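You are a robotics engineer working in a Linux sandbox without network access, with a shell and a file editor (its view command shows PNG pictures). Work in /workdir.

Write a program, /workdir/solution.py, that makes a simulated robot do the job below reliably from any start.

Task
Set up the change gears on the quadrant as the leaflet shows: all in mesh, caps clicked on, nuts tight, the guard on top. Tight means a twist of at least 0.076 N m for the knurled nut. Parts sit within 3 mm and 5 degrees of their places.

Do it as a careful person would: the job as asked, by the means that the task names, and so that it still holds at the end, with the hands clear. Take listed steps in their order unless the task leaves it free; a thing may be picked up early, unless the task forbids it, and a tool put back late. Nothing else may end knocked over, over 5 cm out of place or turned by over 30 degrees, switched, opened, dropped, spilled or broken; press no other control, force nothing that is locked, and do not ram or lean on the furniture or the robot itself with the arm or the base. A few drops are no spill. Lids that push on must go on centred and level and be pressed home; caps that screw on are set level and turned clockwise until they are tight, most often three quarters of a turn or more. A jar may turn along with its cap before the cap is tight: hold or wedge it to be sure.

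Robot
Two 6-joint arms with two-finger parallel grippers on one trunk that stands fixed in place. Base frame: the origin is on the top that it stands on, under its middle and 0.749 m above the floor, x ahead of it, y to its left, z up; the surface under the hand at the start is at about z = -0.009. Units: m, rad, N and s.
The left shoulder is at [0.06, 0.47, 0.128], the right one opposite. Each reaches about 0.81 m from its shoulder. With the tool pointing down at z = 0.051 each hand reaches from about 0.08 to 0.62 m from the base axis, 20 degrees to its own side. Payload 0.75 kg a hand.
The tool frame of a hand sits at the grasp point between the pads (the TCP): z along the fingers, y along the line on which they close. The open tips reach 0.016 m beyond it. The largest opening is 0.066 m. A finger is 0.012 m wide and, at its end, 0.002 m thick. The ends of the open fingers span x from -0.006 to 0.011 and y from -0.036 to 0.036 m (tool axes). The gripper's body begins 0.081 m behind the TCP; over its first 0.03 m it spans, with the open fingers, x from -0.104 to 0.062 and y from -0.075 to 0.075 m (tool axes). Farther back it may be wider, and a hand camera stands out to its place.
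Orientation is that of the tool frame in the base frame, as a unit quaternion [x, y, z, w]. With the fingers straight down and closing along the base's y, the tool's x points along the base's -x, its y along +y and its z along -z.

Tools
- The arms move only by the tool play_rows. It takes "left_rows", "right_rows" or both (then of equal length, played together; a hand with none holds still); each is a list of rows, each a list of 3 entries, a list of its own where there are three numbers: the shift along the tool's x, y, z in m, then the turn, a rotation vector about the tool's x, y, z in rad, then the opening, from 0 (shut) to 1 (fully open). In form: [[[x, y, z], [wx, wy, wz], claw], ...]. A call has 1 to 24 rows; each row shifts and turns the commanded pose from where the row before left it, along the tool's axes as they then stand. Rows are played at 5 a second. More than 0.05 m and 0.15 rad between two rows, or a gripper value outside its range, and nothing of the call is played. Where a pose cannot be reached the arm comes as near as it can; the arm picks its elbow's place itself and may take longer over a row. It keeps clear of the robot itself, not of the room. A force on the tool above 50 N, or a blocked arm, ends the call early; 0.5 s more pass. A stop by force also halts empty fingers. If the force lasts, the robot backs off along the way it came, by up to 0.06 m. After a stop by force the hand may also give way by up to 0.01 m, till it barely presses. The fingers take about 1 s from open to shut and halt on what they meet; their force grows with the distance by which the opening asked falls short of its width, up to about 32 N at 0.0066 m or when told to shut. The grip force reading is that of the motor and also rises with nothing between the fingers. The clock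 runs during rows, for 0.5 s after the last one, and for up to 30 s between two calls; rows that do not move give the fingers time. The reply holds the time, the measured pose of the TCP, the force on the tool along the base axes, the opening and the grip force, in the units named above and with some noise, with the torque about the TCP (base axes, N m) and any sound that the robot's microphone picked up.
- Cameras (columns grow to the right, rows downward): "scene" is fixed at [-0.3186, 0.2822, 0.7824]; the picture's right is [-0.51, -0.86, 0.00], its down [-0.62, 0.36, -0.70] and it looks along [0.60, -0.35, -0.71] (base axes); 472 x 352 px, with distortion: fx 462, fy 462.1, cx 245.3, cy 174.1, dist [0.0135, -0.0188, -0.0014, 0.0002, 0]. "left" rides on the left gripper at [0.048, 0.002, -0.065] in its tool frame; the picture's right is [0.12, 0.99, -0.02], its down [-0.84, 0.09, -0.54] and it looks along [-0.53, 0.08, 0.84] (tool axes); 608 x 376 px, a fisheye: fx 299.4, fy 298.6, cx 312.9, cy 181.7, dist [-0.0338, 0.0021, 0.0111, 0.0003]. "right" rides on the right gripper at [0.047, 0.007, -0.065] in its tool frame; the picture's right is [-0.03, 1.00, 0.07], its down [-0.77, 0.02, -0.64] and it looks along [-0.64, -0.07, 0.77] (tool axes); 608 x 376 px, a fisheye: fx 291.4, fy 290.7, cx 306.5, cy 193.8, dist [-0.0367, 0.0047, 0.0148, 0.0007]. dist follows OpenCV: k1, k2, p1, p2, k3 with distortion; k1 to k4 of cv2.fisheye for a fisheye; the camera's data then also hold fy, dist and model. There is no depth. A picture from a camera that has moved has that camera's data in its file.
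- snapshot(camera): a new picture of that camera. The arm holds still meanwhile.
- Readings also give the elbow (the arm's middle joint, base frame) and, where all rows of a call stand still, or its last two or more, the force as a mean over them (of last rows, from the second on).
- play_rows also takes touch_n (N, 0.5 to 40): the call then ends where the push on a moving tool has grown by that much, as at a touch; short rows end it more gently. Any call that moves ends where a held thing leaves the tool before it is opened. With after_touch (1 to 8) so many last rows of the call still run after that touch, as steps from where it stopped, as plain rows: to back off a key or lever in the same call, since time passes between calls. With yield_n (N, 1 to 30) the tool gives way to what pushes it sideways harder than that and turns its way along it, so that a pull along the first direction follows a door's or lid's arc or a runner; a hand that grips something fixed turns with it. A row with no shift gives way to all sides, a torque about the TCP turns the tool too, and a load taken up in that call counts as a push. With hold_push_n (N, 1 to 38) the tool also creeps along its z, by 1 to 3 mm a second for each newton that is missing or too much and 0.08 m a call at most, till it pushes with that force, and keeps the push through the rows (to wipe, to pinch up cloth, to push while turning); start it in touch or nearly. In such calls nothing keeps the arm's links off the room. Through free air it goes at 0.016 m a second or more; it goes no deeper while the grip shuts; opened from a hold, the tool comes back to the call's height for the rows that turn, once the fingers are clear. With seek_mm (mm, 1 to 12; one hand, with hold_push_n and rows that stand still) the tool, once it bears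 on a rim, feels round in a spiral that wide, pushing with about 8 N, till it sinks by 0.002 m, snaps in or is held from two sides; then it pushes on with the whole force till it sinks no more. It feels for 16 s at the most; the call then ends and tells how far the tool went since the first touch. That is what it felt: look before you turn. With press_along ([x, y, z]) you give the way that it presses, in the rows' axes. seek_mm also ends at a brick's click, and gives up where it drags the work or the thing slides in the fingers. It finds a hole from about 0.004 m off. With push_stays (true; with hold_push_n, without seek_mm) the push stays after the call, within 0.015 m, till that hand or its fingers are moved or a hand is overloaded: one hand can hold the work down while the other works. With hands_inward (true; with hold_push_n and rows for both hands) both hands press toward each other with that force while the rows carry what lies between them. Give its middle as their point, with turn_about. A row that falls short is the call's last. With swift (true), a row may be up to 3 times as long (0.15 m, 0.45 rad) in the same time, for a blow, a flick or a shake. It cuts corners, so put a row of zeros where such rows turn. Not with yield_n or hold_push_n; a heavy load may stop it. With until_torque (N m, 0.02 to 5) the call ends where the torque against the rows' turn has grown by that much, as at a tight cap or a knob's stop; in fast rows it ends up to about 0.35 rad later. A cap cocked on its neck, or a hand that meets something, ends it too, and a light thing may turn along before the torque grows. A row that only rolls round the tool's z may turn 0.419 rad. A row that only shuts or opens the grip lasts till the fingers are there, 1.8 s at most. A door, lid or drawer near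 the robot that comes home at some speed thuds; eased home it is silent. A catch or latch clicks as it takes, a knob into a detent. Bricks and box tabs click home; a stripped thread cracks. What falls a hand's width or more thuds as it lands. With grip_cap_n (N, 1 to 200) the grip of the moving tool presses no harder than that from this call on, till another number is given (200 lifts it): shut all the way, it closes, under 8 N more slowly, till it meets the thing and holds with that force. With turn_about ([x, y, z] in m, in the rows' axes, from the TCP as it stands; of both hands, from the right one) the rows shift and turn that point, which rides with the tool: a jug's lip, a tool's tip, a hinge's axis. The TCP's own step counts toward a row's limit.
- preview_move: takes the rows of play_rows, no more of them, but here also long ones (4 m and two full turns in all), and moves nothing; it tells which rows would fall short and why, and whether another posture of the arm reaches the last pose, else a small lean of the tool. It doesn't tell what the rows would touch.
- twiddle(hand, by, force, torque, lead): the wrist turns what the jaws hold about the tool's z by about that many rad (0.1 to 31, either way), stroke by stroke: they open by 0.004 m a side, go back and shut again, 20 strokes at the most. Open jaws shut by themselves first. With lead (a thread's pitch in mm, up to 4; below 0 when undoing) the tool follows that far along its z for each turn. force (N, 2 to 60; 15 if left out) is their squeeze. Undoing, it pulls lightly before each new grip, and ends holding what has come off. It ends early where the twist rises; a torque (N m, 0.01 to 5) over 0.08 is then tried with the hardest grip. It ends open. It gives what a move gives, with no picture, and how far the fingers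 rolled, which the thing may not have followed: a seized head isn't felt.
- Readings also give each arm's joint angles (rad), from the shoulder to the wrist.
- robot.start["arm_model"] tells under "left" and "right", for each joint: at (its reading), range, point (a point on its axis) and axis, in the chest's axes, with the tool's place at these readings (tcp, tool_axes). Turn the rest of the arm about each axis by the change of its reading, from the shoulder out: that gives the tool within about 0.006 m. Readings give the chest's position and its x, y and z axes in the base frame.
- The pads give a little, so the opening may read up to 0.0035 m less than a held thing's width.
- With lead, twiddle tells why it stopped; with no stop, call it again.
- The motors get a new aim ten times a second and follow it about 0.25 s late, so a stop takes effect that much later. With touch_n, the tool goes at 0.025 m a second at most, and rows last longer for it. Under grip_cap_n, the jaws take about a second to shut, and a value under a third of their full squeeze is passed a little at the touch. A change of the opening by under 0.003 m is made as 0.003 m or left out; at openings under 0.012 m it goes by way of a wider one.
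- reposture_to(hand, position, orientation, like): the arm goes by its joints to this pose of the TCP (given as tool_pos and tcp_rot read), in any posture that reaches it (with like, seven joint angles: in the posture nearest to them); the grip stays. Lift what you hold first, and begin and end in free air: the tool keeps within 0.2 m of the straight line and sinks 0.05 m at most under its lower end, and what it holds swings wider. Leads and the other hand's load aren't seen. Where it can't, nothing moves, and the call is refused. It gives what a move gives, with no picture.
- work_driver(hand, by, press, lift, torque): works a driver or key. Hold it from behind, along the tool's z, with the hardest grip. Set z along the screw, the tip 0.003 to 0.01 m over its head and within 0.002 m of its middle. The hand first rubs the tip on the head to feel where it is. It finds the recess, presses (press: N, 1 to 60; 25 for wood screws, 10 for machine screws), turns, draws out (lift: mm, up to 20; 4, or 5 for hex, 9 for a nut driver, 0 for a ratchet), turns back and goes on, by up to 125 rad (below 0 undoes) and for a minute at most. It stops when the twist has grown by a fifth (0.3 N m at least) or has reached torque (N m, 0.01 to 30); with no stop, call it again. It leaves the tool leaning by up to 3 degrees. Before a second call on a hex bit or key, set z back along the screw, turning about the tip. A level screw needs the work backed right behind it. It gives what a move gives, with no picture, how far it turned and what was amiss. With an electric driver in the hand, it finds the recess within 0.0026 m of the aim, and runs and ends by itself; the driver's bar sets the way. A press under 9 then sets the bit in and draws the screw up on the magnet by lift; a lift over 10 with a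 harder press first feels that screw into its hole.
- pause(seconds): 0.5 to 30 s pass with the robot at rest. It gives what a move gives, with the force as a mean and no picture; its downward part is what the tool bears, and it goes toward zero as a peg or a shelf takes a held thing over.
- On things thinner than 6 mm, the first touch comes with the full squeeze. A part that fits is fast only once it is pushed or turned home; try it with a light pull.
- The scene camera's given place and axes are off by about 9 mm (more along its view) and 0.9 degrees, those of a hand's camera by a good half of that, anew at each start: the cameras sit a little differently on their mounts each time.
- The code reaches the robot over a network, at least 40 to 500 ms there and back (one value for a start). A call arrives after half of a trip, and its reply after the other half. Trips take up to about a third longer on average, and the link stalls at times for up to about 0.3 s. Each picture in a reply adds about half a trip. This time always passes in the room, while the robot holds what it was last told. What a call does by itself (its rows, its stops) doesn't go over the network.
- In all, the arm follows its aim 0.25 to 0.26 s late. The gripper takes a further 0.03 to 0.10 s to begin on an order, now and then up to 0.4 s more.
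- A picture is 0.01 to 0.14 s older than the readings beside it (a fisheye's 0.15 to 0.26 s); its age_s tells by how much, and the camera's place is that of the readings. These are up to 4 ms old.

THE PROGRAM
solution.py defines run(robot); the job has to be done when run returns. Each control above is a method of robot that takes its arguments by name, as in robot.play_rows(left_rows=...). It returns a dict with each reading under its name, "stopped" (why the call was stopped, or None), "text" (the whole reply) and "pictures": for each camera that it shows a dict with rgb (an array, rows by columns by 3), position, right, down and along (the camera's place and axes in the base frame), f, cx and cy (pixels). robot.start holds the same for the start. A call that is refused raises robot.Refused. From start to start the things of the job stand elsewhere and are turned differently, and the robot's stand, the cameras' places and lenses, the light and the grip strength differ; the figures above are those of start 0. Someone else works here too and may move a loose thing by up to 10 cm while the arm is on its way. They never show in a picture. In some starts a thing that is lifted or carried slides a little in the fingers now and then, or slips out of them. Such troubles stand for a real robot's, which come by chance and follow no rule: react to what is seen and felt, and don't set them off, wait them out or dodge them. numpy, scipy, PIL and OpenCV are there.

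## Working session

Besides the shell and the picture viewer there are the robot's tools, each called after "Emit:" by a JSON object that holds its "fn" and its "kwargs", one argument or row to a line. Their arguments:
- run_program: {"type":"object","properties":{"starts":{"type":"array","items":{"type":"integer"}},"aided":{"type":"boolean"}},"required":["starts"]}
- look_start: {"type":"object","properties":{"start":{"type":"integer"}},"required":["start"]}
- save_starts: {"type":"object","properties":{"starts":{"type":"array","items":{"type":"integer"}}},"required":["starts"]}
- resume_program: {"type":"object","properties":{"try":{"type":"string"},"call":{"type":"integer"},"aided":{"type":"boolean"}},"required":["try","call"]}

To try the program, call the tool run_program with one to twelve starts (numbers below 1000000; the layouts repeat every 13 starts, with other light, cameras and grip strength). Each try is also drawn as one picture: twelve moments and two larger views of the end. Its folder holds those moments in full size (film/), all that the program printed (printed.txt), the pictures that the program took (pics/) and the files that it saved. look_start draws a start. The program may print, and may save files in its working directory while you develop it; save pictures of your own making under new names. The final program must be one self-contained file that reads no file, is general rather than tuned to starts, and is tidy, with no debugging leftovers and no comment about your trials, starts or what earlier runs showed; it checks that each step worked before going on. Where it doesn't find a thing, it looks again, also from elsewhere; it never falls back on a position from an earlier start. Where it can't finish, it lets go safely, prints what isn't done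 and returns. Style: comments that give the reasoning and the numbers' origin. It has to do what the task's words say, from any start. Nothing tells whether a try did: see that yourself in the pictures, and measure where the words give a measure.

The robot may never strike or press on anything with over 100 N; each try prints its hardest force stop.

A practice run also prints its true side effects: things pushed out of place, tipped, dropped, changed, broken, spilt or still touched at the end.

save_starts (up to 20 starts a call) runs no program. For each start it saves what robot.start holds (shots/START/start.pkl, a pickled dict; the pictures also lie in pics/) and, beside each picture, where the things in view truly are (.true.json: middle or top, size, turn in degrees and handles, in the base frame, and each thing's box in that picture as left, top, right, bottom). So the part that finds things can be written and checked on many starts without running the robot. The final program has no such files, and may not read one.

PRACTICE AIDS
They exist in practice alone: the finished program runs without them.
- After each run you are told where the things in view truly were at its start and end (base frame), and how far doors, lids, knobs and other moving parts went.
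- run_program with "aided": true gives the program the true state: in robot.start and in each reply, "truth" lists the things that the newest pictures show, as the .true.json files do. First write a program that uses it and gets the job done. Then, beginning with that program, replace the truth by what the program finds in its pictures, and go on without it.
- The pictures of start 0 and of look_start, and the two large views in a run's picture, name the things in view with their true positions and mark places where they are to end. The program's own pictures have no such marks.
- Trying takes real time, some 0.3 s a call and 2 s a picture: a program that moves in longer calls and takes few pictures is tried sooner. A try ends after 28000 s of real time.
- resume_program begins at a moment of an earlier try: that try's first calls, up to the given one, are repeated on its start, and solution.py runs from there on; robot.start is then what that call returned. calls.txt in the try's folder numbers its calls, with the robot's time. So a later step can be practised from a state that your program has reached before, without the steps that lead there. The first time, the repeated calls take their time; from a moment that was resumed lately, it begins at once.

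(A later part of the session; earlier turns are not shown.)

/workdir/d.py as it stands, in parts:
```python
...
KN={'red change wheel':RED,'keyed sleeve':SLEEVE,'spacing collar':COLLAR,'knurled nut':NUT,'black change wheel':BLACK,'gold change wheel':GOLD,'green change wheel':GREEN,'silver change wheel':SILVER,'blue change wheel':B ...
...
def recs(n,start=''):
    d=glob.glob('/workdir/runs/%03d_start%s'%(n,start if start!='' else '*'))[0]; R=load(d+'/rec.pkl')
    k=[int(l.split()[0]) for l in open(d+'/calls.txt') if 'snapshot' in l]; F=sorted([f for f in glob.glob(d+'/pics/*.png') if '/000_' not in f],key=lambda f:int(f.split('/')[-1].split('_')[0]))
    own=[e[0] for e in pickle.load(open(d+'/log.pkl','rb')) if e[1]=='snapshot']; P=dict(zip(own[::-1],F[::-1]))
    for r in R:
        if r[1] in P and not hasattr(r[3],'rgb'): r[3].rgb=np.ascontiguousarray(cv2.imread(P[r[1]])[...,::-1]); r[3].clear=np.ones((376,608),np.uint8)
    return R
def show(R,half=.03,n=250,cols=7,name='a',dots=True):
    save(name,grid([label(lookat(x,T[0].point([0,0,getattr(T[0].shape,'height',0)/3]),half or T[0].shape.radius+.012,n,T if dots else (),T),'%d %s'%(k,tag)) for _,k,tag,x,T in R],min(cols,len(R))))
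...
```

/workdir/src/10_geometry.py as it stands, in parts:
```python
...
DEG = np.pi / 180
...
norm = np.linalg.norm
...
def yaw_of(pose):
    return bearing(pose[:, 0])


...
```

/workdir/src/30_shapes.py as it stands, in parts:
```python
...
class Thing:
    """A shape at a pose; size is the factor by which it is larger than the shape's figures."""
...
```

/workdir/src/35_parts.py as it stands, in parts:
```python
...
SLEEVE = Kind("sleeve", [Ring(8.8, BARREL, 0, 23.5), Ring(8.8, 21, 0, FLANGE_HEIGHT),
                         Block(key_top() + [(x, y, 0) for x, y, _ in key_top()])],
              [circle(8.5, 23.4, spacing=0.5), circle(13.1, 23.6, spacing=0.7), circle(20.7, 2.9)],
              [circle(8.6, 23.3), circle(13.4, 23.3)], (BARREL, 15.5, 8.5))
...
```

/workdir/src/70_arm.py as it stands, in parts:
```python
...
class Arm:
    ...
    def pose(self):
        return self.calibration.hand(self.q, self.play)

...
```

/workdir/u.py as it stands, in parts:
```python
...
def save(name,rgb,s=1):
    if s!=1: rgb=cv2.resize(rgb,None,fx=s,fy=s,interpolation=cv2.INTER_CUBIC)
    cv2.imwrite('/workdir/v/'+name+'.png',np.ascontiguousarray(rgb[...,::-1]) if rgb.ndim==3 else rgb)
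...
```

```bash
cd /workdir && ./sm 24 -b | cut -c1-260
```

```text
== 024_start0
203 slee2 n58 F8 c48 R1 S@18 S@10 z-1
261 slee3 n59 F4 c1 R0 TR265(sleeve is not where it was) R0 z-1
320 slee4 n589 F11 c48 stock333 R5/24 k17 k29 R6/24 S@22 S@22 S@22 S@22 S@14 S@10 RE418(sleeve won't go down) S@17 S@15 S@15 S@14 S@13 S@11 RE474(sleeve won't go down) S@14 S@12 S@11 S@11 S@10 S@9 RE516(sleeve won't go down) TR516(sleeve won't go down) R6/24 R
1186 blue3 n58 F8 c73 k13 k34 L2/12 S@8 S@5 z1
1662 guarp n59 F8 c38 R3/12 k41 R3/12 S@10 z0?46
== 024_start3
138 slee1 n59 F6 c47 R3/12 S@6 z1
197 slee2 n115 F9 c50 R3/12 k26 R2/12 S@27 S@16 S@16 S@15 S@15 S@14 RE267(sleeve won't go down) S@14 S@12 S@11 S@6 z-0
312 slee3 n64 F6 c51 R0 S@16 z0
376 slee4 n68 F7 c53 R1 k35 R1 S@4 z-2
718 blue3 n55 F8 c73 k26 R2 S@10 z1
933 cap3 n59 F4 c45 R1 S@8 z2 z1
992 nut1 n162 F6 c6 L2 TR1002(nut is not where it was) R4 L0 z8 z7 z6 z5 z5 z4 z3 z2 z1 z1
1154 nut4 n136 F6 c64 stock1173 R0 z7 z6 z5 z5 z4 z3 z2 z1 z0
1290 guarp n50 F6 c45 L1 z0
== 024_start4
138 slee1 n75 F5 c52 R1 k6 k6 k20 R1 S@24 z1
706 blue3 n68 F10 c67 k25 L2 S@10 S@9 S@7 S@2 z1
1213 guarp n47 F4 c39 L2 S@11 z0
== 024_start6
138 slee1 n77 F6 c48 L3/12 k24 L3/12 S@22 S@22 S@18 S@15 S@12 S@4 z-1
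215 slee2 n65 F3 c47 R6/24 k38 R6/24 S@17 S@6 z1
280 slee3 n71 F5 c46 R2/12 S@15 S@11 S@7 z0
351 slee4 n59 F9 c51 R2/12 S@24 z-1
410 blac1 n105 F7 c42 k12 k31 L6/24 TR440(ded pose is now measured one) k1 k6 k33 stock471 L1 z0
627 gree4 n52 F5 c61 k34 L0 S@20 z1
798 coll1 n123 F9 c40 k32 L3/12 S@10 S@9 S@8 S@8 S@7 S@7 RE841(collar won't go down) S@10 S@9 S@9 S@9 S@9 S@9 RE878(collar won't go down) S@10 S@9 S@9 S@9 S@9 S@9 RE912(collar won't go down) TR912(collar won't go down) FORCE921
```

```bash
cd /workdir && ls runs/024_start3/film | tail -4; python - <<'E'
from u import *
im=cv2.imread('runs/024_start3/film.png')[...,::-1]; print(im.shape); h=im.shape[0]; save('a',im[int(h*.55):])
E
./tl 24 0 380 418 | grep -v -e settle| awk '$1!=p || $2!="down"{print} {p=$1}' | cut -c1-80 | head -50
```

```text
08_1148s.png
09_1489s.png
10_1840s.png
11_2173s.png
(1000, 1280, 3)
380 down 29.87 [0.65 -0.41 30.68 -5.05 0.82 3.89] 1.9
381 down 28.47 [0.79 -0.42 28.94 -5.58 0.91 3.46] 2.4
382 down 27.07 [1.17 0.36 28.08 -2.32 -0.05 2.24] 1.6
383 down 25.67 [1.39 0.83 27.34 -0.52 -1.25 1.78] 3.0
384 down 24.27 [1.68 1.02 25.37 -1.34 -1.08 1.42] 2.9
385 down 22.87 [1.4 1.09 24.55 -1.19 0.17 0.78] 3.1
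386 down 21.47 [1.62 0.85 22.9 -1.92 -0.16 1.14] 3.0
387 down 20.07 [1.79 1.17 22.38 -1.62 -0.66 1.31] 2.6
388 down 18.67 [1.82 1.41 21.84 1.93 -3.69 1.99] 3.7
388 STIR 0.4
389 down 21.34 [1.47 1.55 22.04 0.51 -6.3 0.94] 2.7
390 down 19.94 [1.67 1.55 21.92 1.6 -8.12 1.] 3.6
390 STIR 0.4
391 down 21.42 [1.8 1.39 21.89 1.81 -4.13 3.17] 0.4
392 down 20.02 [1.63 1.5 21.89 1.81 -4.04 2.36] 3.0
393 down 18.62 [1.63 1.5 21.89 1.81 -4.04 2.36] 3.5
393 STIR 0.7
394 down 21.39 [1.58 1.56 22.16 1.05 -2.58 5.45] 1.0
395 down 19.99 [1.68 1.65 22.03 1.75 -3.17 5.34] 2.3
396 down 18.59 [1.98 1.6 21.58 3.48 -5.57 4.66] 4.0
396 STIR 0.7
397 down 21.08 [1.9 1.6 21.68 4.36 -1.04 3.42] 1.6
398 down 19.68 [1.87 1.62 21.68 4.54 -0.66 2.34] 2.3
399 down 18.28 [1.98 1.73 21.61 5.34 -1.33 2.22] 3.2
400 down 16.88 [2.34 1.99 18.86 4.09 -1.08 1.75] 2.8
401 down 15.48 [2.54 2.05 17.41 3.26 -1.29 2.48] 2.7
402 down 14.08 [2.34 2.15 16.7 4.3 -0.91 1.77] 2.9
403 down 12.68 [2.27 2.44 14.71 3.57 -0.51 1.85] 2.1
404 down 11.28 [2.47 2.29 13.94 2.89 -1.45 2.82] 2.8
405 down 9.88 [2.53 2.36 13.77 3.56 -2.98 5.18] 7.4
405 STIR 1.0
406 down 13.27 [2.57 2.25 13.52 2.57 -5.9 3.47] -0.9
407 down 11.87 [2.42 2.31 13.5 2.93 -5. 3.04] 0.2
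408 down 10.47 [2.55 2.24 13.05 2.79 -5.63 3.9] 1.8
409 down 9.07 [2.43 2.37 11.41 0.86 -3.78 3.73] 2.6
410 down 7.67 [2.56 2.4 10.45 0.07 -3.74 4.4] 2.4
411 down 6.27 [2.52 2.41 10.13 1.63 -4.62 4.84] 5.7
411 STIR 1.0
412 down 9.63 [2.56 2.38 9.81 1.76 -6.37 0.2] -1.8
413 down 8.23 [2.62 2.46 9.77 2.52 -6.98 0.13] 2.0
414 down 6.83 [2.62 2.32 9.18 1.28 -6.18 0.04] 1.8
415 down 5.43 [2.63 2.38 7.89 0.61 -5.95 0.02] 2.3
416 down 4.03 [2.66 2.39 6.18 -0.21 -5.64 -0.17] 2.5
417 down 2.63 [2.66 2.39 5. -0.8 -5.5 -0.2] 2.4
418 down 1.23 [2.76 2.42 4.4 0.22 -6.48 -0.45] 5.8
418 RETRY the sleeve won't go down
```

View /workdir/v/a.png

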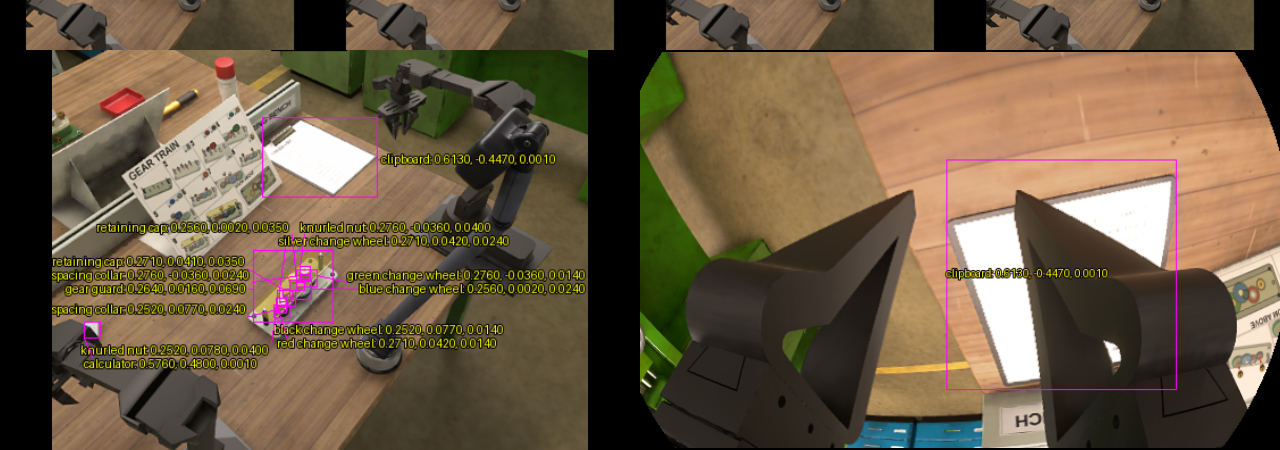

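```bash
cd /workdir && (./tl 24 0 340 430; ./tl 24 3 215 275; ./tl 24 6 150 175;./tl 24 6 805 921) | grep -e held -e shut -e PLAN -e '!'| cut -c1-100; python - <<'E'
exec(open('d.py').read())
R=[r for r in recs(24,0) if 360<r[0]<425 and r[2]in('held','ex')][-4:]+[r for r in recs(24,3) if 215<r[0]<272 and r[2]in('held','ex')][-4:]+[r for r in recs(24,6) if 805<r[0]<845 and r[2]in('held','ex')][-4:]
show(R,half=.022,n=320,cols=4)
E
```

```text
349 PLAN sleeve right 5.69 lean 24.0 [0.55 -0.12] [0.29 -0.11 0.01]
366 shut 13.91 12.9
368 held 0.64 0.64 [0.75 -0.55 0.15 -13.68 45.06 6.55]
373 held 0.68 0.68 [0.01 -0.19 0.08 5.76 4.21 -2.77]
420 held 0.69 0.69 [0.21 0.06 -0.29 -4.03 25.96 1.95]
424 held 0.7 0.7 [0.05 0. -0.02 0.31 2.91 -0.18]
218 shut 13.88 12.8
220 held 0.46 0.52 [-2.82 -0.19 3.03 3.11 9.51 -0.6]
225 held 0.54 0.54 [0.14 0.01 -0.32 -5.26 -2.9 1.15]
269 held 0.54 0.54 [-0.33 0.09 0.18 -0.3 25.41 -0.03]
274 held 0.54 0.54 [0.01 0.01 0.07 -0.16 4.16 0.02]
155 PLAN sleeve left 2.53 lean 12.0 [0.14 -0.1] [0.25 0.16 0.01]
167 shut 13.9 12.7
169 held 0.51 0.51 [-0.58 0.07 1.57 -3.3 72.76 0.48]
174 held 0.57 0.57 [-0.07 0.04 0.02 -1.03 -7.02 0.32]
815 shut 24.01 22.4
817 held 0.5 0.5 [-0.58 -0.06 -0.57 -9.4 -18.77 1.83]
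822 held 0.52 0.52 [0.06 -0.02 -0.01 -0.08 3.34 -0.01]
843 held 0.2 0.48 [0.33 0.02 -1.87 -3.86 252.43 0.28]
849 held 0.52 0.52 [0.48 -0.13 -0.98 -4.6 8.83 2.01]
880 held 0.41 0.44 [0.53 0.07 -1.42 -9.42 86.56 4.02]
886 held 0.52 0.52 [0.07 -0.05 -0.2 0.83 1.54 -0.55]
917 held 0.28 0.4 [2.01 -0.05 -3.69 -5.14 167.78 2.88]
921 ! play_rows stopped in row 6 (left hand): the force on the tool passed its limit at 50 N (the re
```

View /workdir/v/a.png

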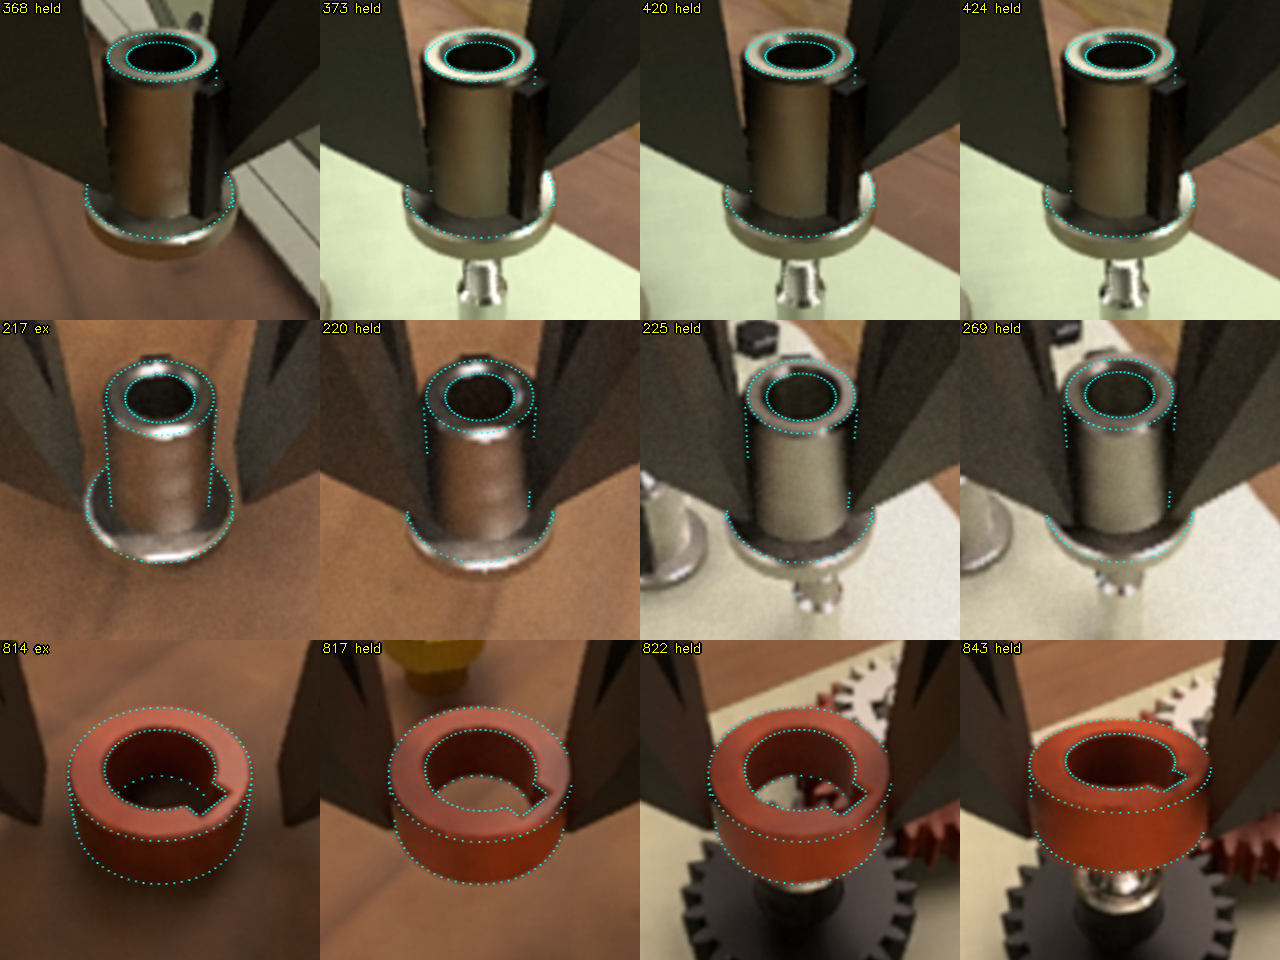

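```bash
cd /workdir && cat >> d.py <<'E'
def tru(x,t,r=.02):
    c=[u for u in (x.truth or []) if KN.get(u['name']) is t.shape and norm(np.array(u['centre'][:2])-t.pose[:2,3])<r]
    return (c[0]['centre'],[v for k,v in c[0].items() if 'turn' in k or 'yaw' in k][0]) if c else None
E
./tl 24 6 822 841 | awk '$1!=p || $2!="down"{print} {p=$1}' | cut -c1-80;  ./tl 24 6 420 446 200| grep -v -e low -e settle; python - <<'E'
exec(open('d.py').read())
A=recs(24,6)
R=[r for r in A if 795<r[0]<825]
for n,k,tag,x,T in R: print(n,tag,T[0].shape.name,round(yaw_of(T[0].pose)/DEG),tru(x,T[0]),tru(x,Thing(SLEEVE,T[0].pose)))
show(R[1:2]+[r for r in A if 425<r[0]<440][-2:],half=.035,n=320,cols=4)
E
```

```text
822 held 0.52 0.52 [0.06 -0.02 -0.01 -0.08 3.34 -0.01]
824 settle 0 [-0.18 0.09 0.47 -0. -0. 0.]
825 down 12.14 [-0.97 -0.33 12.4 8.47 3.96 -3.73] 1.3
826 down 10.74 [-0.73 -0.78 10.82 6.91 3.86 -3.91] 2.3
827 down 9.34 [-0.24 -1.06 10.28 6.19 2. -4.98] 2.6
828 down 7.94 [0.12 -1.16 10.1 5.99 0.47 -6.19] 5.9
828 STIR 0.4
829 down 9.6 [1.07 -1. 9.51 8.03 -1.13 -6.58] 2.4
830 down 8.11 [1.04 -1.48 9.25 5.28 -0.83 -6.05] 1.5
831 down 6.71 [1.34 -1.6 9.06 4.1 -1.64 -6.11] 5.4
831 STIR 0.4
832 down 8.56 [2.01 -1.7 8.62 2.74 -4.12 -10.43] 3.7
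833 down 7.16 [2.07 -1.69 8.44 1.63 -4.45 -11.62] 9.1
833 STIR 0.7
834 down 7.94 [3.02 -1.55 7.75 3.73 -2.59 -3.23] 0.7
835 down 6.35 [3.33 -1.97 7.69 1.02 -3.32 -2.85] 5.9
835 STIR 0.7
836 down 7.19 [3.16 -1.88 7.91 2.58 -2.83 -1.99] 2.7
837 down 5.79 [3.35 -2.08 7.31 0.45 -3.21 -1.73] 5.1
837 STIR 1.0
838 down 6.81 [2.79 -1.95 7.03 5.1 -3.53 0.32] 4.7
839 down 5.41 [2.83 -2.02 6.94 4.31 -4.34 -1.32] 6.9
839 STIR 1.0
840 down 6.44 [2.78 -1.85 6.69 6.37 -3.37 -2.35] 4.8
841 down 5.04 [2.93 -1.91 6.53 3.57 -4.26 -6.71] 7.9
841 RETRY the collar won't go down
423 key 0.31 -3.0
424 PLAN black wheel left 6.3 lean 24.0 [0.04 0.09] [0.25 0.16 0.02]
427 examine black wheel 0.49 0.18
427 turn 0.73 -0.01
429 examine black wheel 0.5 0.21
434 examine black wheel 0.48 0.79
435 shut 39.01 37.7
437 held 0.45 0.45 [-0.49 0.04 0.32 3.63 -10.43 -0.93]
440 ! play_rows heard: thud / stopped in row 21 (left hand): the held thing left the tool; the commanded pose is now the measured one
440 TROUBLE the left arm halted: stopped in row 21 (left hand): the held thing left the tool; the commanded pose is now the measured one
440 CHECKPOINT trouble t=766
798 stud blue wheel -99 ([0.244, 0.083, 0.024], -99.0) ([0.244, 0.083, 0.017], -99.0)
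802 key black wheel -164 ([0.241, 0.159, 0.014], -28.0) ([0.241, 0.159, 0.017], -32.0)
808 ex collar 179 ([0.261, -0.068, -0.004], 179.0) None
810 ex collar 177 ([0.261, -0.068, -0.004], 179.0) None
814 ex collar 177 ([0.261, -0.068, -0.004], 179.0) None
817 held collar 177 ([0.261, -0.067, 0.034], 179.0) None
822 held collar -164 ([0.241, 0.159, 0.044], -162.0) ([0.241, 0.159, 0.017], -32.0)
```

View /workdir/v/a.png

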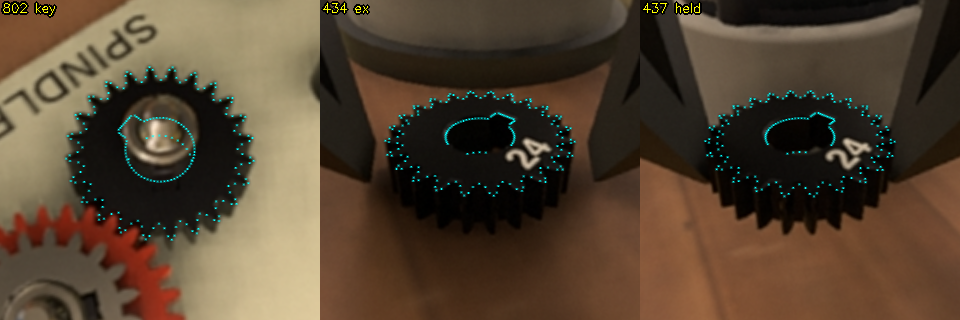

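```bash
cd /workdir && ls && wc -l src/* && cat mk && cat dev/full.py
```

```text
__pycache__
d.py
dev
mk
names.py
pics
rep.py
runs
shots
sm
solution.py
src
start0
tl
tr
u.py
v
   152 src/10_geometry.py
   118 src/20_pictures.py
   162 src/30_shapes.py
   115 src/35_parts.py
   130 src/40_bench.py
   190 src/50_calibration.py
   259 src/60_finding.py
   187 src/70_arm.py
   163 src/80_workshop.py
    61 src/85_plans.py
   260 src/90_handling.py
   245 src/95_job.py
  2042 total
#!/bin/bash
# usage: mk experiment.py [run call]
cd /workdir; (cat src/[0-9]*.py dev/harness.py; if [ -n "$2" ]; then echo "RESUME=('$2',$3)"; else echo RESUME=None; fi; cat $1) > solution.py; python -m py_compile solution.py
def main(robot,w):
    global W
    if not w: W=w=Fitter(robot); w.survey(); dump(w,'survey.pkl'); w.shots=None; checkpoint(w); say([(p.shape.name[:4],round(float(p.clarity),2)) for p in w.loose],w.size)
    elif open(glob.glob('/workdir/runs/%s*/trace.txt'%RESUME[0])[0]).read().count('%d CHECKPOINT trouble'%RESUME[1]): W=w; w.recover()
    W=w
    for step in STEPS[len(w.fitted):][:globals().get('LIMIT',99)]:
        say('STEP',describe(step)); w.carry_out(step); checkpoint(w)
    w.park(); print('DONE')
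```

```bash
cd /workdir && cat src/10_geometry.py src/20_pictures.py src/30_shapes.py
```

```text
import collections
import contextlib
import copy
import functools
import itertools

import cv2
import numpy as np
from scipy.linalg import block_diag
from scipy.ndimage import gaussian_filter1d
from scipy.spatial import ConvexHull
from scipy.spatial.transform import Rotation

MM = 0.001
DEG = np.pi / 180


class Trouble(Exception):
    """A step did not work; the message tells what was seen or felt."""


# ------------------------------------------------------------------------------------------------
# Poses (4 x 4 matrices) and the arms' nominal kinematics
# ------------------------------------------------------------------------------------------------

inv = np.linalg.inv
norm = np.linalg.norm


def shift(x=0.0, y=0.0, z=0.0):
    pose = np.eye(4)
    pose[:3, 3] = x, y, z
    return pose


def turn(x=0.0, y=0.0, z=0.0):
    """The pose that turns by this rotation vector."""
    pose = np.eye(4)
    pose[:3, :3] = cv2.Rodrigues(np.array([x, y, z], float))[0]
    return pose


def rotvec(pose):
    return Rotation.from_matrix(pose[:3, :3]).as_rotvec()


def nudged(pose, step):
    """The pose shifted by step[:3] and turned about its own origin by step[3:] (outer axes)."""
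    out = turn(*step[3:]) @ pose
    out[:3, 3] = pose[:3, 3] + step[:3]
    return out


def step_between(old, new):
    """The step for which nudged(old, step) is new."""
    return np.r_[new[:3, 3] - old[:3, 3], rotvec(new[:3, :3] @ old[:3, :3].T)]


def apply(pose, points):
    return np.asarray(points, float) @ pose[:3, :3].T + pose[:3, 3]


def motion_of(levers):
    """How points at these levers from a pose's origin move with each entry of a step (n, 3, 6)."""
    turning = np.cross(np.eye(3)[None], levers[:, None]).transpose(0, 2, 1)
    return np.concatenate([np.broadcast_to(np.eye(3), turning.shape), turning], 2)


def raised(pose, height):
    return shift(z=height) @ pose


def swung(pose, axis, angle):
    """A pose turned about the z axis of another."""
    return axis @ turn(z=angle) @ inv(axis) @ pose


def wrap(angle, period=2 * np.pi):
    return (angle + period / 2) % period - period / 2


def bearing(vector):
    return np.arctan2(vector[1], vector[0])


def yaw_of(pose):
    return bearing(pose[:, 0])


def tilt_of(pose):
    return np.arccos(np.clip(pose[2, 2], -1, 1))


# A hand with this turn points down, with its camera behind it (toward -x) and looking along +x.
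DOWN = turn(y=np.pi)

# Link lengths from the joints' points in robot.start["arm_model"]. The upper arm is cranked: the
# line from shoulder to elbow leads the shoulder's reading by CRANK.
UPPER_ARM, CRANK, FOREARM, WRIST_TO_TCP = 0.30585, 0.19595, 0.3, 0.19974
SIDE = {"left": -1, "right": 1}


def shoulder(side):
    return np.array([0.06, -0.47 * SIDE[side], 0.128])


def elbow_pose(side, q):
    return (shift(*shoulder(side)) @ turn(z=SIDE[side] * q[0]) @ turn(y=q[1] + CRANK)
            @ shift(z=UPPER_ARM) @ turn(y=q[2] - CRANK))


def forward(side, q):
    """The TCP's pose at these angles of waist, shoulder, elbow, forearm roll, wrist and roll."""
    sense = SIDE[side]
    return (elbow_pose(side, q) @ shift(z=FOREARM) @ turn(z=sense * q[3]) @ turn(y=q[4])
            @ turn(z=sense * q[5]) @ shift(z=WRIST_TO_TCP))


def inverse(side, pose):
    """The elbow-up joint angles for a pose of the TCP; out of reach, those of a stretched arm."""
    sense = SIDE[side]
    wrist = pose[:3, 3] - pose[:3, 2] * WRIST_TO_TCP - shoulder(side)
    cosine = (wrist @ wrist - UPPER_ARM ** 2 - FOREARM ** 2) / (2 * UPPER_ARM * FOREARM)
    bend = np.arccos(np.clip(cosine, -1, 1))
    lean = (np.arctan2(norm(wrist[:2]), wrist[2])
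            - np.arctan2(FOREARM * np.sin(bend), UPPER_ARM + FOREARM * np.cos(bend)))
    rest = (turn(z=bearing(wrist)) @ turn(y=lean + bend)).T @ pose
    return np.array([sense * bearing(wrist), lean - CRANK, bend + CRANK,
                     sense * bearing(rest[:, 2]), tilt_of(rest),
                     sense * np.arctan2(rest[2, 1], -rest[2, 0])])


def jacobian(function, x):
    """The steps of a pose-valued function for a unit change in each entry of x (6, n)."""
    here = function(x)
    return np.array([step_between(here, function(x + d)) for d in np.eye(len(x)) * 1e-5]).T / 1e-5


def read_joints(side, reply):
    """Joint angles from a reply. They are rounded to 1 mrad (0.5 mm at the hand), so they are
    sharpened with the places of TCP and elbow, which are read to 0.1 mm."""
    q = np.delete(np.array(reply[side + "_joint angles"], float), 2)
    read = shift(*reply[side + "_tool_pos"])
    read[:3, :3] = Rotation.from_quat(reply[side + "_tcp_rot"]).as_matrix()
    rows = np.vstack([jacobian(lambda x: forward(side, x), q),
                      jacobian(lambda x: elbow_pose(side, x), q)[:3], np.eye(6)])
    gaps = np.r_[step_between(forward(side, q), read),
                 reply[side + "_elbow"] - elbow_pose(side, q)[:3, 3], np.zeros(6)]
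    noise = np.repeat([1e-4, 7e-4, 1e-4, 4e-4, 4e-4], 3)
    return q + np.linalg.lstsq(rows / noise[:, None], gaps / noise, rcond=None)[0]




# ------------------------------------------------------------------------------------------------
# Pictures
# ------------------------------------------------------------------------------------------------

LENS_RIM = 299  # px from the optical centre; the fisheyes' pictures are black from 305 px on


def blur(image, sigma):
    return cv2.GaussianBlur(np.asarray(image, np.float32), (0, 0), sigma)


def sample(image, pixels, how=cv2.INTER_LINEAR):
    """The image's values at a two-dimensional array of (column, row) pairs; zero outside it."""
    return cv2.remap(image, np.ascontiguousarray(pixels, np.float32), None, how)


def doubled(vectors):
    """Unit vectors of twice the angle: the same for an edge whichever of its sides is lighter."""
    angle = 2 * bearing(vectors.T)
    return np.c_[np.cos(angle), np.sin(angle)]


def edge_field(rgb, sigma, faint):
    """The doubled normal of the edge at each pixel, shortened to half at a faint contrast."""
    image = blur(rgb, sigma)
    dx, dy = (cv2.Sobel(image, -1, *order, scale=1 / 8) for order in ((1, 0), (0, 1)))
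    cos, sin = (cv2.transform(a, np.ones((1, 3)) / 3) for a in (dx * dx - dy * dy, 2 * dx * dy))
    length = cv2.magnitude(cos, sin) + faint ** 2
    return cv2.merge([cos / length, sin / length])


def smooth_rows(table):
    return cv2.GaussianBlur(table, (9, 1), 2)


class Picture:
    """A picture of a hand camera. pose is the camera's, with x right, y down and z ahead."""

    def __init__(self, data):
        self.rgb = np.asarray(data["rgb"], np.uint8)
        self.focal = np.array([data["f"], data["fy"]])
        self.centre = np.array([data["cx"], data["cy"]])
        self.warp = np.r_[data["dist"][::-1], 1.0]
        left, _, right = np.linalg.svd(np.transpose([data["right"], data["down"], data["along"]]))
        self.pose = shift(*data["position"])
        self.pose[:3, :3] = left @ right
        self.clear = None  # 1 where a pixel shows the room, not the hand or the lens's rim

    @property
    def eye(self):
        return self.pose[:3, 3]

    def edges(self):
        return edge_field(self.rgb, 0.8, 5)

    def project(self, points):
        seen = (points - self.eye) @ self.pose[:3, :3]
        aside = np.hypot(seen[..., 0], seen[..., 1]) + 1e-12
        angle = np.arctan2(aside, seen[..., 2])
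        gain = angle * np.polyval(self.warp, np.minimum(angle, 1.4) ** 2) / aside
        return seen[..., :2] * gain[..., None] * self.focal + self.centre

    def flow(self, points):
        """How the pixels of points move as these move along x, y and z (n, 2, 3)."""
        moved = self.project(points[:, None] + np.eye(3) * 1e-6)
        return (moved - self.project(points)[:, None]).transpose(0, 2, 1) / 1e-6

    def rays(self, pixels):
        flat = (pixels - self.centre) / self.focal
        radius = norm(flat, axis=-1, keepdims=True) + 1e-12
        table = np.linspace(0, 1.5, 600)
        angle = np.interp(radius, table * np.polyval(self.warp, table ** 2), table)
        local = np.concatenate([flat * np.sin(angle) / radius, np.cos(angle)], -1)
        return local @ self.pose[:3, :3].T

    def on_bench(self, pixels):
        rays = self.rays(pixels)
        return self.eye - rays * self.eye[2] / rays[..., 2:]

    def in_lens(self, pixels, margin=0):
        size = self.rgb.shape[1::-1]
        return ((norm(pixels - self.centre, axis=-1) < LENS_RIM - margin)
                & (pixels >= margin).all(-1) & (pixels < np.subtract(size, margin + 1)).all(-1))

    def mask_without(self, things):
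        """1 for the pixels whose view none of these things blocks (traced at every fourth)."""
        rows, columns = self.rgb.shape[:2]
        pixels = np.dstack(np.meshgrid(np.arange(1.5, columns, 4), np.arange(1.5, rows, 4)))
        far = self.eye + self.rays(pixels).reshape(-1, 3)
        free = self.in_lens(pixels)
        for thing in things:
            free &= ~thing.hides(self.eye, far).reshape(free.shape)
        free = cv2.erode(np.uint8(free), np.ones((3, 3)))
        return cv2.resize(free, (columns, rows), interpolation=cv2.INTER_NEAREST)

    def find_edges(self, points, normals, reach):
        """Looks up to reach pixels to both sides of each point's edge. Gives the pixels of the
        likeliest true edges and their contrast in grey levels a pixel (0 where there is none)."""
        if not len(points):
            return np.zeros((0, 2)), np.zeros(0)
        offsets = np.arange(-reach - 1, reach + 1.1, 0.25)
        pixels = self.project(points)
        across = pixels[:, None] + normals[:, None] * offsets[:, None]
        along = (normals[:, ::-1] * [-1, 1])[:, None]
        rgb = np.float32(self.rgb)
        colours = sum(sample(rgb, across + along * a, cv2.INTER_CUBIC) for a in (-1, 0, 1)) / 3
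        slope = norm(smooth_rows(np.diff(colours, axis=1)), axis=2) * 4 / np.sqrt(3)
        before, here, after = slope[:, :-2], slope[:, 1:-1], slope[:, 2:]
        offsets = offsets[1:-2] + 0.125 + 0.125 * (after - before) / (
            abs(2 * here - before - after) + 1e-6)
        contrast = here * (here > before) * (here >= after) * (abs(offsets) < reach)
        best = (np.arange(len(points)),
                (contrast / (contrast + 25) * np.exp(-(offsets / reach) ** 2)).argmax(1))
        found = np.where(contrast[best] > 0, offsets[best], 0)
        return pixels + normals * found[:, None], contrast[best]


# ------------------------------------------------------------------------------------------------
# Shapes: solids that hide what lies behind them, and the edges by which a camera knows them
# ------------------------------------------------------------------------------------------------

GRAZE = 0.15 * MM  # a line of sight may cut this deep into a solid, so that none hides its own edges


def path(corners, closed=True, spacing=1.0, trim=0.0):
    """Samples along straight edges between corners (in mm), as rows of point and direction."""
    corners = np.array(corners, float)
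    ends = np.roll(corners, -1, 0) if closed else corners[1:]
    rows = []
    for start, end in zip(corners, ends):
        length = norm(end - start)
        count = max(1, round((length - 2 * trim) / spacing))
        along = trim + (np.arange(count) + 0.5) * (length - 2 * trim) / count
        way = (end - start) / length
        rows += [np.r_[(start + way * a) * MM, way] for a in along]
    return np.array(rows)


def circle(diameter, z, x=0.0, y=0.0, span=(0.0, 2 * np.pi), spacing=1.0):
    count = max(3, round((span[1] - span[0]) * diameter / 2 / spacing))
    angle = span[0] + (np.arange(count) + 0.5) * (span[1] - span[0]) / count
    outward = np.c_[np.cos(angle), np.sin(angle), np.zeros(count)]
    return np.c_[([x, y, z] + outward * diameter / 2) * MM, np.cross([0, 0, 1], outward)]


class Block:
    """A convex solid, given by its corners in mm."""

    def __init__(self, corners):
        self.faces = np.unique(ConvexHull(np.array(corners) * MM).equations.round(9), axis=0)

    def hides(self, eye, points):
        outside = self.faces[:, :3] @ eye + self.faces[:, 3] + GRAZE
        rate = (points - eye) @ self.faces[:, :3].T + 1e-15
        crossing = -outside / rate
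        return np.where(rate < 0, crossing, 0).max(1) < np.where(rate > 0, crossing, 1).min(1)

    def flanks(self, eye):
        return np.zeros((0, 6))


class Ring:
    """An upright tube, or with no bore a cylinder; diameters and heights in mm."""

    def __init__(self, bore, diameter, low, high, x=0.0, y=0.0, outlined=True):
        self.inner, self.outer = bore / 2 * MM, diameter / 2 * MM
        self.levels, self.middle = np.array([low, high]) * MM, np.array([x, y]) * MM
        self.outlined = outlined

    def hides(self, eye, points):
        start, way = eye[:2] - self.middle, points - eye + 1e-12
        ends = np.sort((self.levels + [GRAZE, -GRAZE] - eye[2]) / way[:, 2:], 1).clip(0, 1)
        closest = np.clip(-way[:, :2] @ start / (way[:, :2] ** 2).sum(1), *ends.T)
        radii = norm(start + np.c_[ends, closest][..., None] * way[:, None, :2], axis=2)
        return ((ends[:, 0] < ends[:, 1]) & (radii.min(1) < self.outer - GRAZE)
                & (radii.max(1) > self.inner + GRAZE))

    def flanks(self, eye):
        """The two upright lines along which the wall turns away from the eye."""
        toward = eye[:2] - self.middle
        heights = np.arange(self.levels[0] + MM, self.levels[1] - 0.5 * MM, MM)
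        if not self.outlined or norm(toward) < 2 * self.outer:
            return np.zeros((0, 6))
        angles = bearing(toward) + np.array([1, -1]) * np.arccos(self.outer / norm(toward))
        feet = self.middle + self.outer * np.c_[np.cos(angles), np.sin(angles)]
        return np.array([[*foot, z, 0, 0, 1] for foot in feet for z in heights]).reshape(-1, 6)


class Shape:
    def __init__(self, solids, edges):
        self.solids, self.edges = solids, np.vstack(edges)


class Thing:
    """A shape at a pose; size is the factor by which it is larger than the shape's figures."""

    def __init__(self, shape, pose, size=1.0):
        self.shape, self.pose, self.size = shape, pose, size

    def point(self, local):
        return apply(self.pose, np.asarray(local) * self.size)

    def local(self, points):
        return (points - self.pose[:3, 3]) @ self.pose[:3, :3] / self.size

    def hides(self, eye, points):
        eye, points = self.local(eye), self.local(points)
        return np.any([solid.hides(eye, points) for solid in self.shape.solids], 0)

    def outline(self, picture, others=()):
        """The points of its edges that the picture shows, and the edges' normals in the picture."""
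        eye = self.local(picture.eye)
        edges = np.vstack([self.shape.edges] + [solid.flanks(eye) for solid in self.shape.solids])
        points = self.point(edges[:, :3])
        pixels = picture.project(points)
        along = picture.project(self.point(edges[:, :3] + 1e-5 * edges[:, 3:])) - pixels
        seen = picture.in_lens(pixels, 3)
        for thing in {self, *others}:
            seen[seen] = ~thing.hides(picture.eye, points[seen])
        normals = along[:, ::-1] * [-1, 1] / (norm(along, axis=1, keepdims=True) + 1e-12)
        return points[seen], normals[seen]


class Edges:
    """The edges of a thing, each paired with the likeliest edge of a picture within reach px."""

    def __init__(self, picture, thing, others, reach):
        self.picture, self.thing = picture, thing
        points, self.normals = thing.outline(picture, others)
        self.local = thing.local(points)
        self.pixels, contrast = picture.find_edges(points, self.normals, reach)
        # Grain and noise reach about 4 grey levels a pixel.
        self.weight = contrast ** 2 / (contrast ** 2 + 6 ** 2)

    def points(self):
        return self.thing.point(self.local)

    def misses(self):
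        return ((self.picture.project(self.points()) - self.pixels) * self.normals).sum(1)

    def sums(self, motion, tolerance):
        """The normal equations for unknowns that move the points so against the camera."""
        rows = self.normals[:, None] @ self.picture.flow(self.points()) @ motion
        return robust_sums(self.misses()[:, None], rows, tolerance, self.weight)

    def agreement(self):
        """For each point, from 0 to 1, how well the picture bears its edge out."""
        return self.weight * np.exp(-self.misses() ** 2)


def robust_sums(misses, rows, tolerance, weight=1.0):
    """The normal equations' matrix and vector for misses (n, k) that change by rows (n, k, m).
    Misses beyond the tolerance count less and less (Geman-McClure)."""
    weight = weight / (tolerance + (misses ** 2).sum(1) / tolerance)
    rows = (rows * weight[:, None, None]).reshape(-1, rows.shape[2])
    return rows.T @ rows, rows.T @ (misses * weight[:, None]).ravel()


# The fingers in the tool frame, fitted to their silhouettes in the hand cameras: x, the distance
# outward from the pad, and z, in mm.
PAD_X, TIP_Z = 4 * MM, 16 * MM
FINGER_OUTLINE = [(16.8, 18.5, -22), (9.4, 1.5, 16), (9.4, 0, 16), (-0.6, 0, 16), (-22.8, 6.1, -45)]
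FINGER_BLADE = FINGER_OUTLINE + [(20, 4, -36), (20, 25, -36), (-22.8, 28, -45)]
FINGER_ROOT = [(x, out, z) for x, z in [(20, -36), (28, -43), (30, -52), (24, -62), (-30, -62),
                                        (-20, -38)] for out in (5, 28)]


def fingers(gap):
    """The shape of the hand at this opening."""
    solids = [Block([(x, y, z) for x in (-45, 22) for y in (-80, 80) for z in (-62, -80)])]
    edges = []
    for sense in (1, -1):
        blade, root, line = ((np.array(corners) + [0, gap / 2 / MM, 0]) * [1, sense, 1]
                             for corners in (FINGER_BLADE, FINGER_ROOT, FINGER_OUTLINE))
        solids += [Block(blade), Block(root)]
        edges += [path(line[i:i + 2][::sense], False, 2.5, 1.5) for i in (0, 2, 3)]
    return Shape(solids, edges)
```

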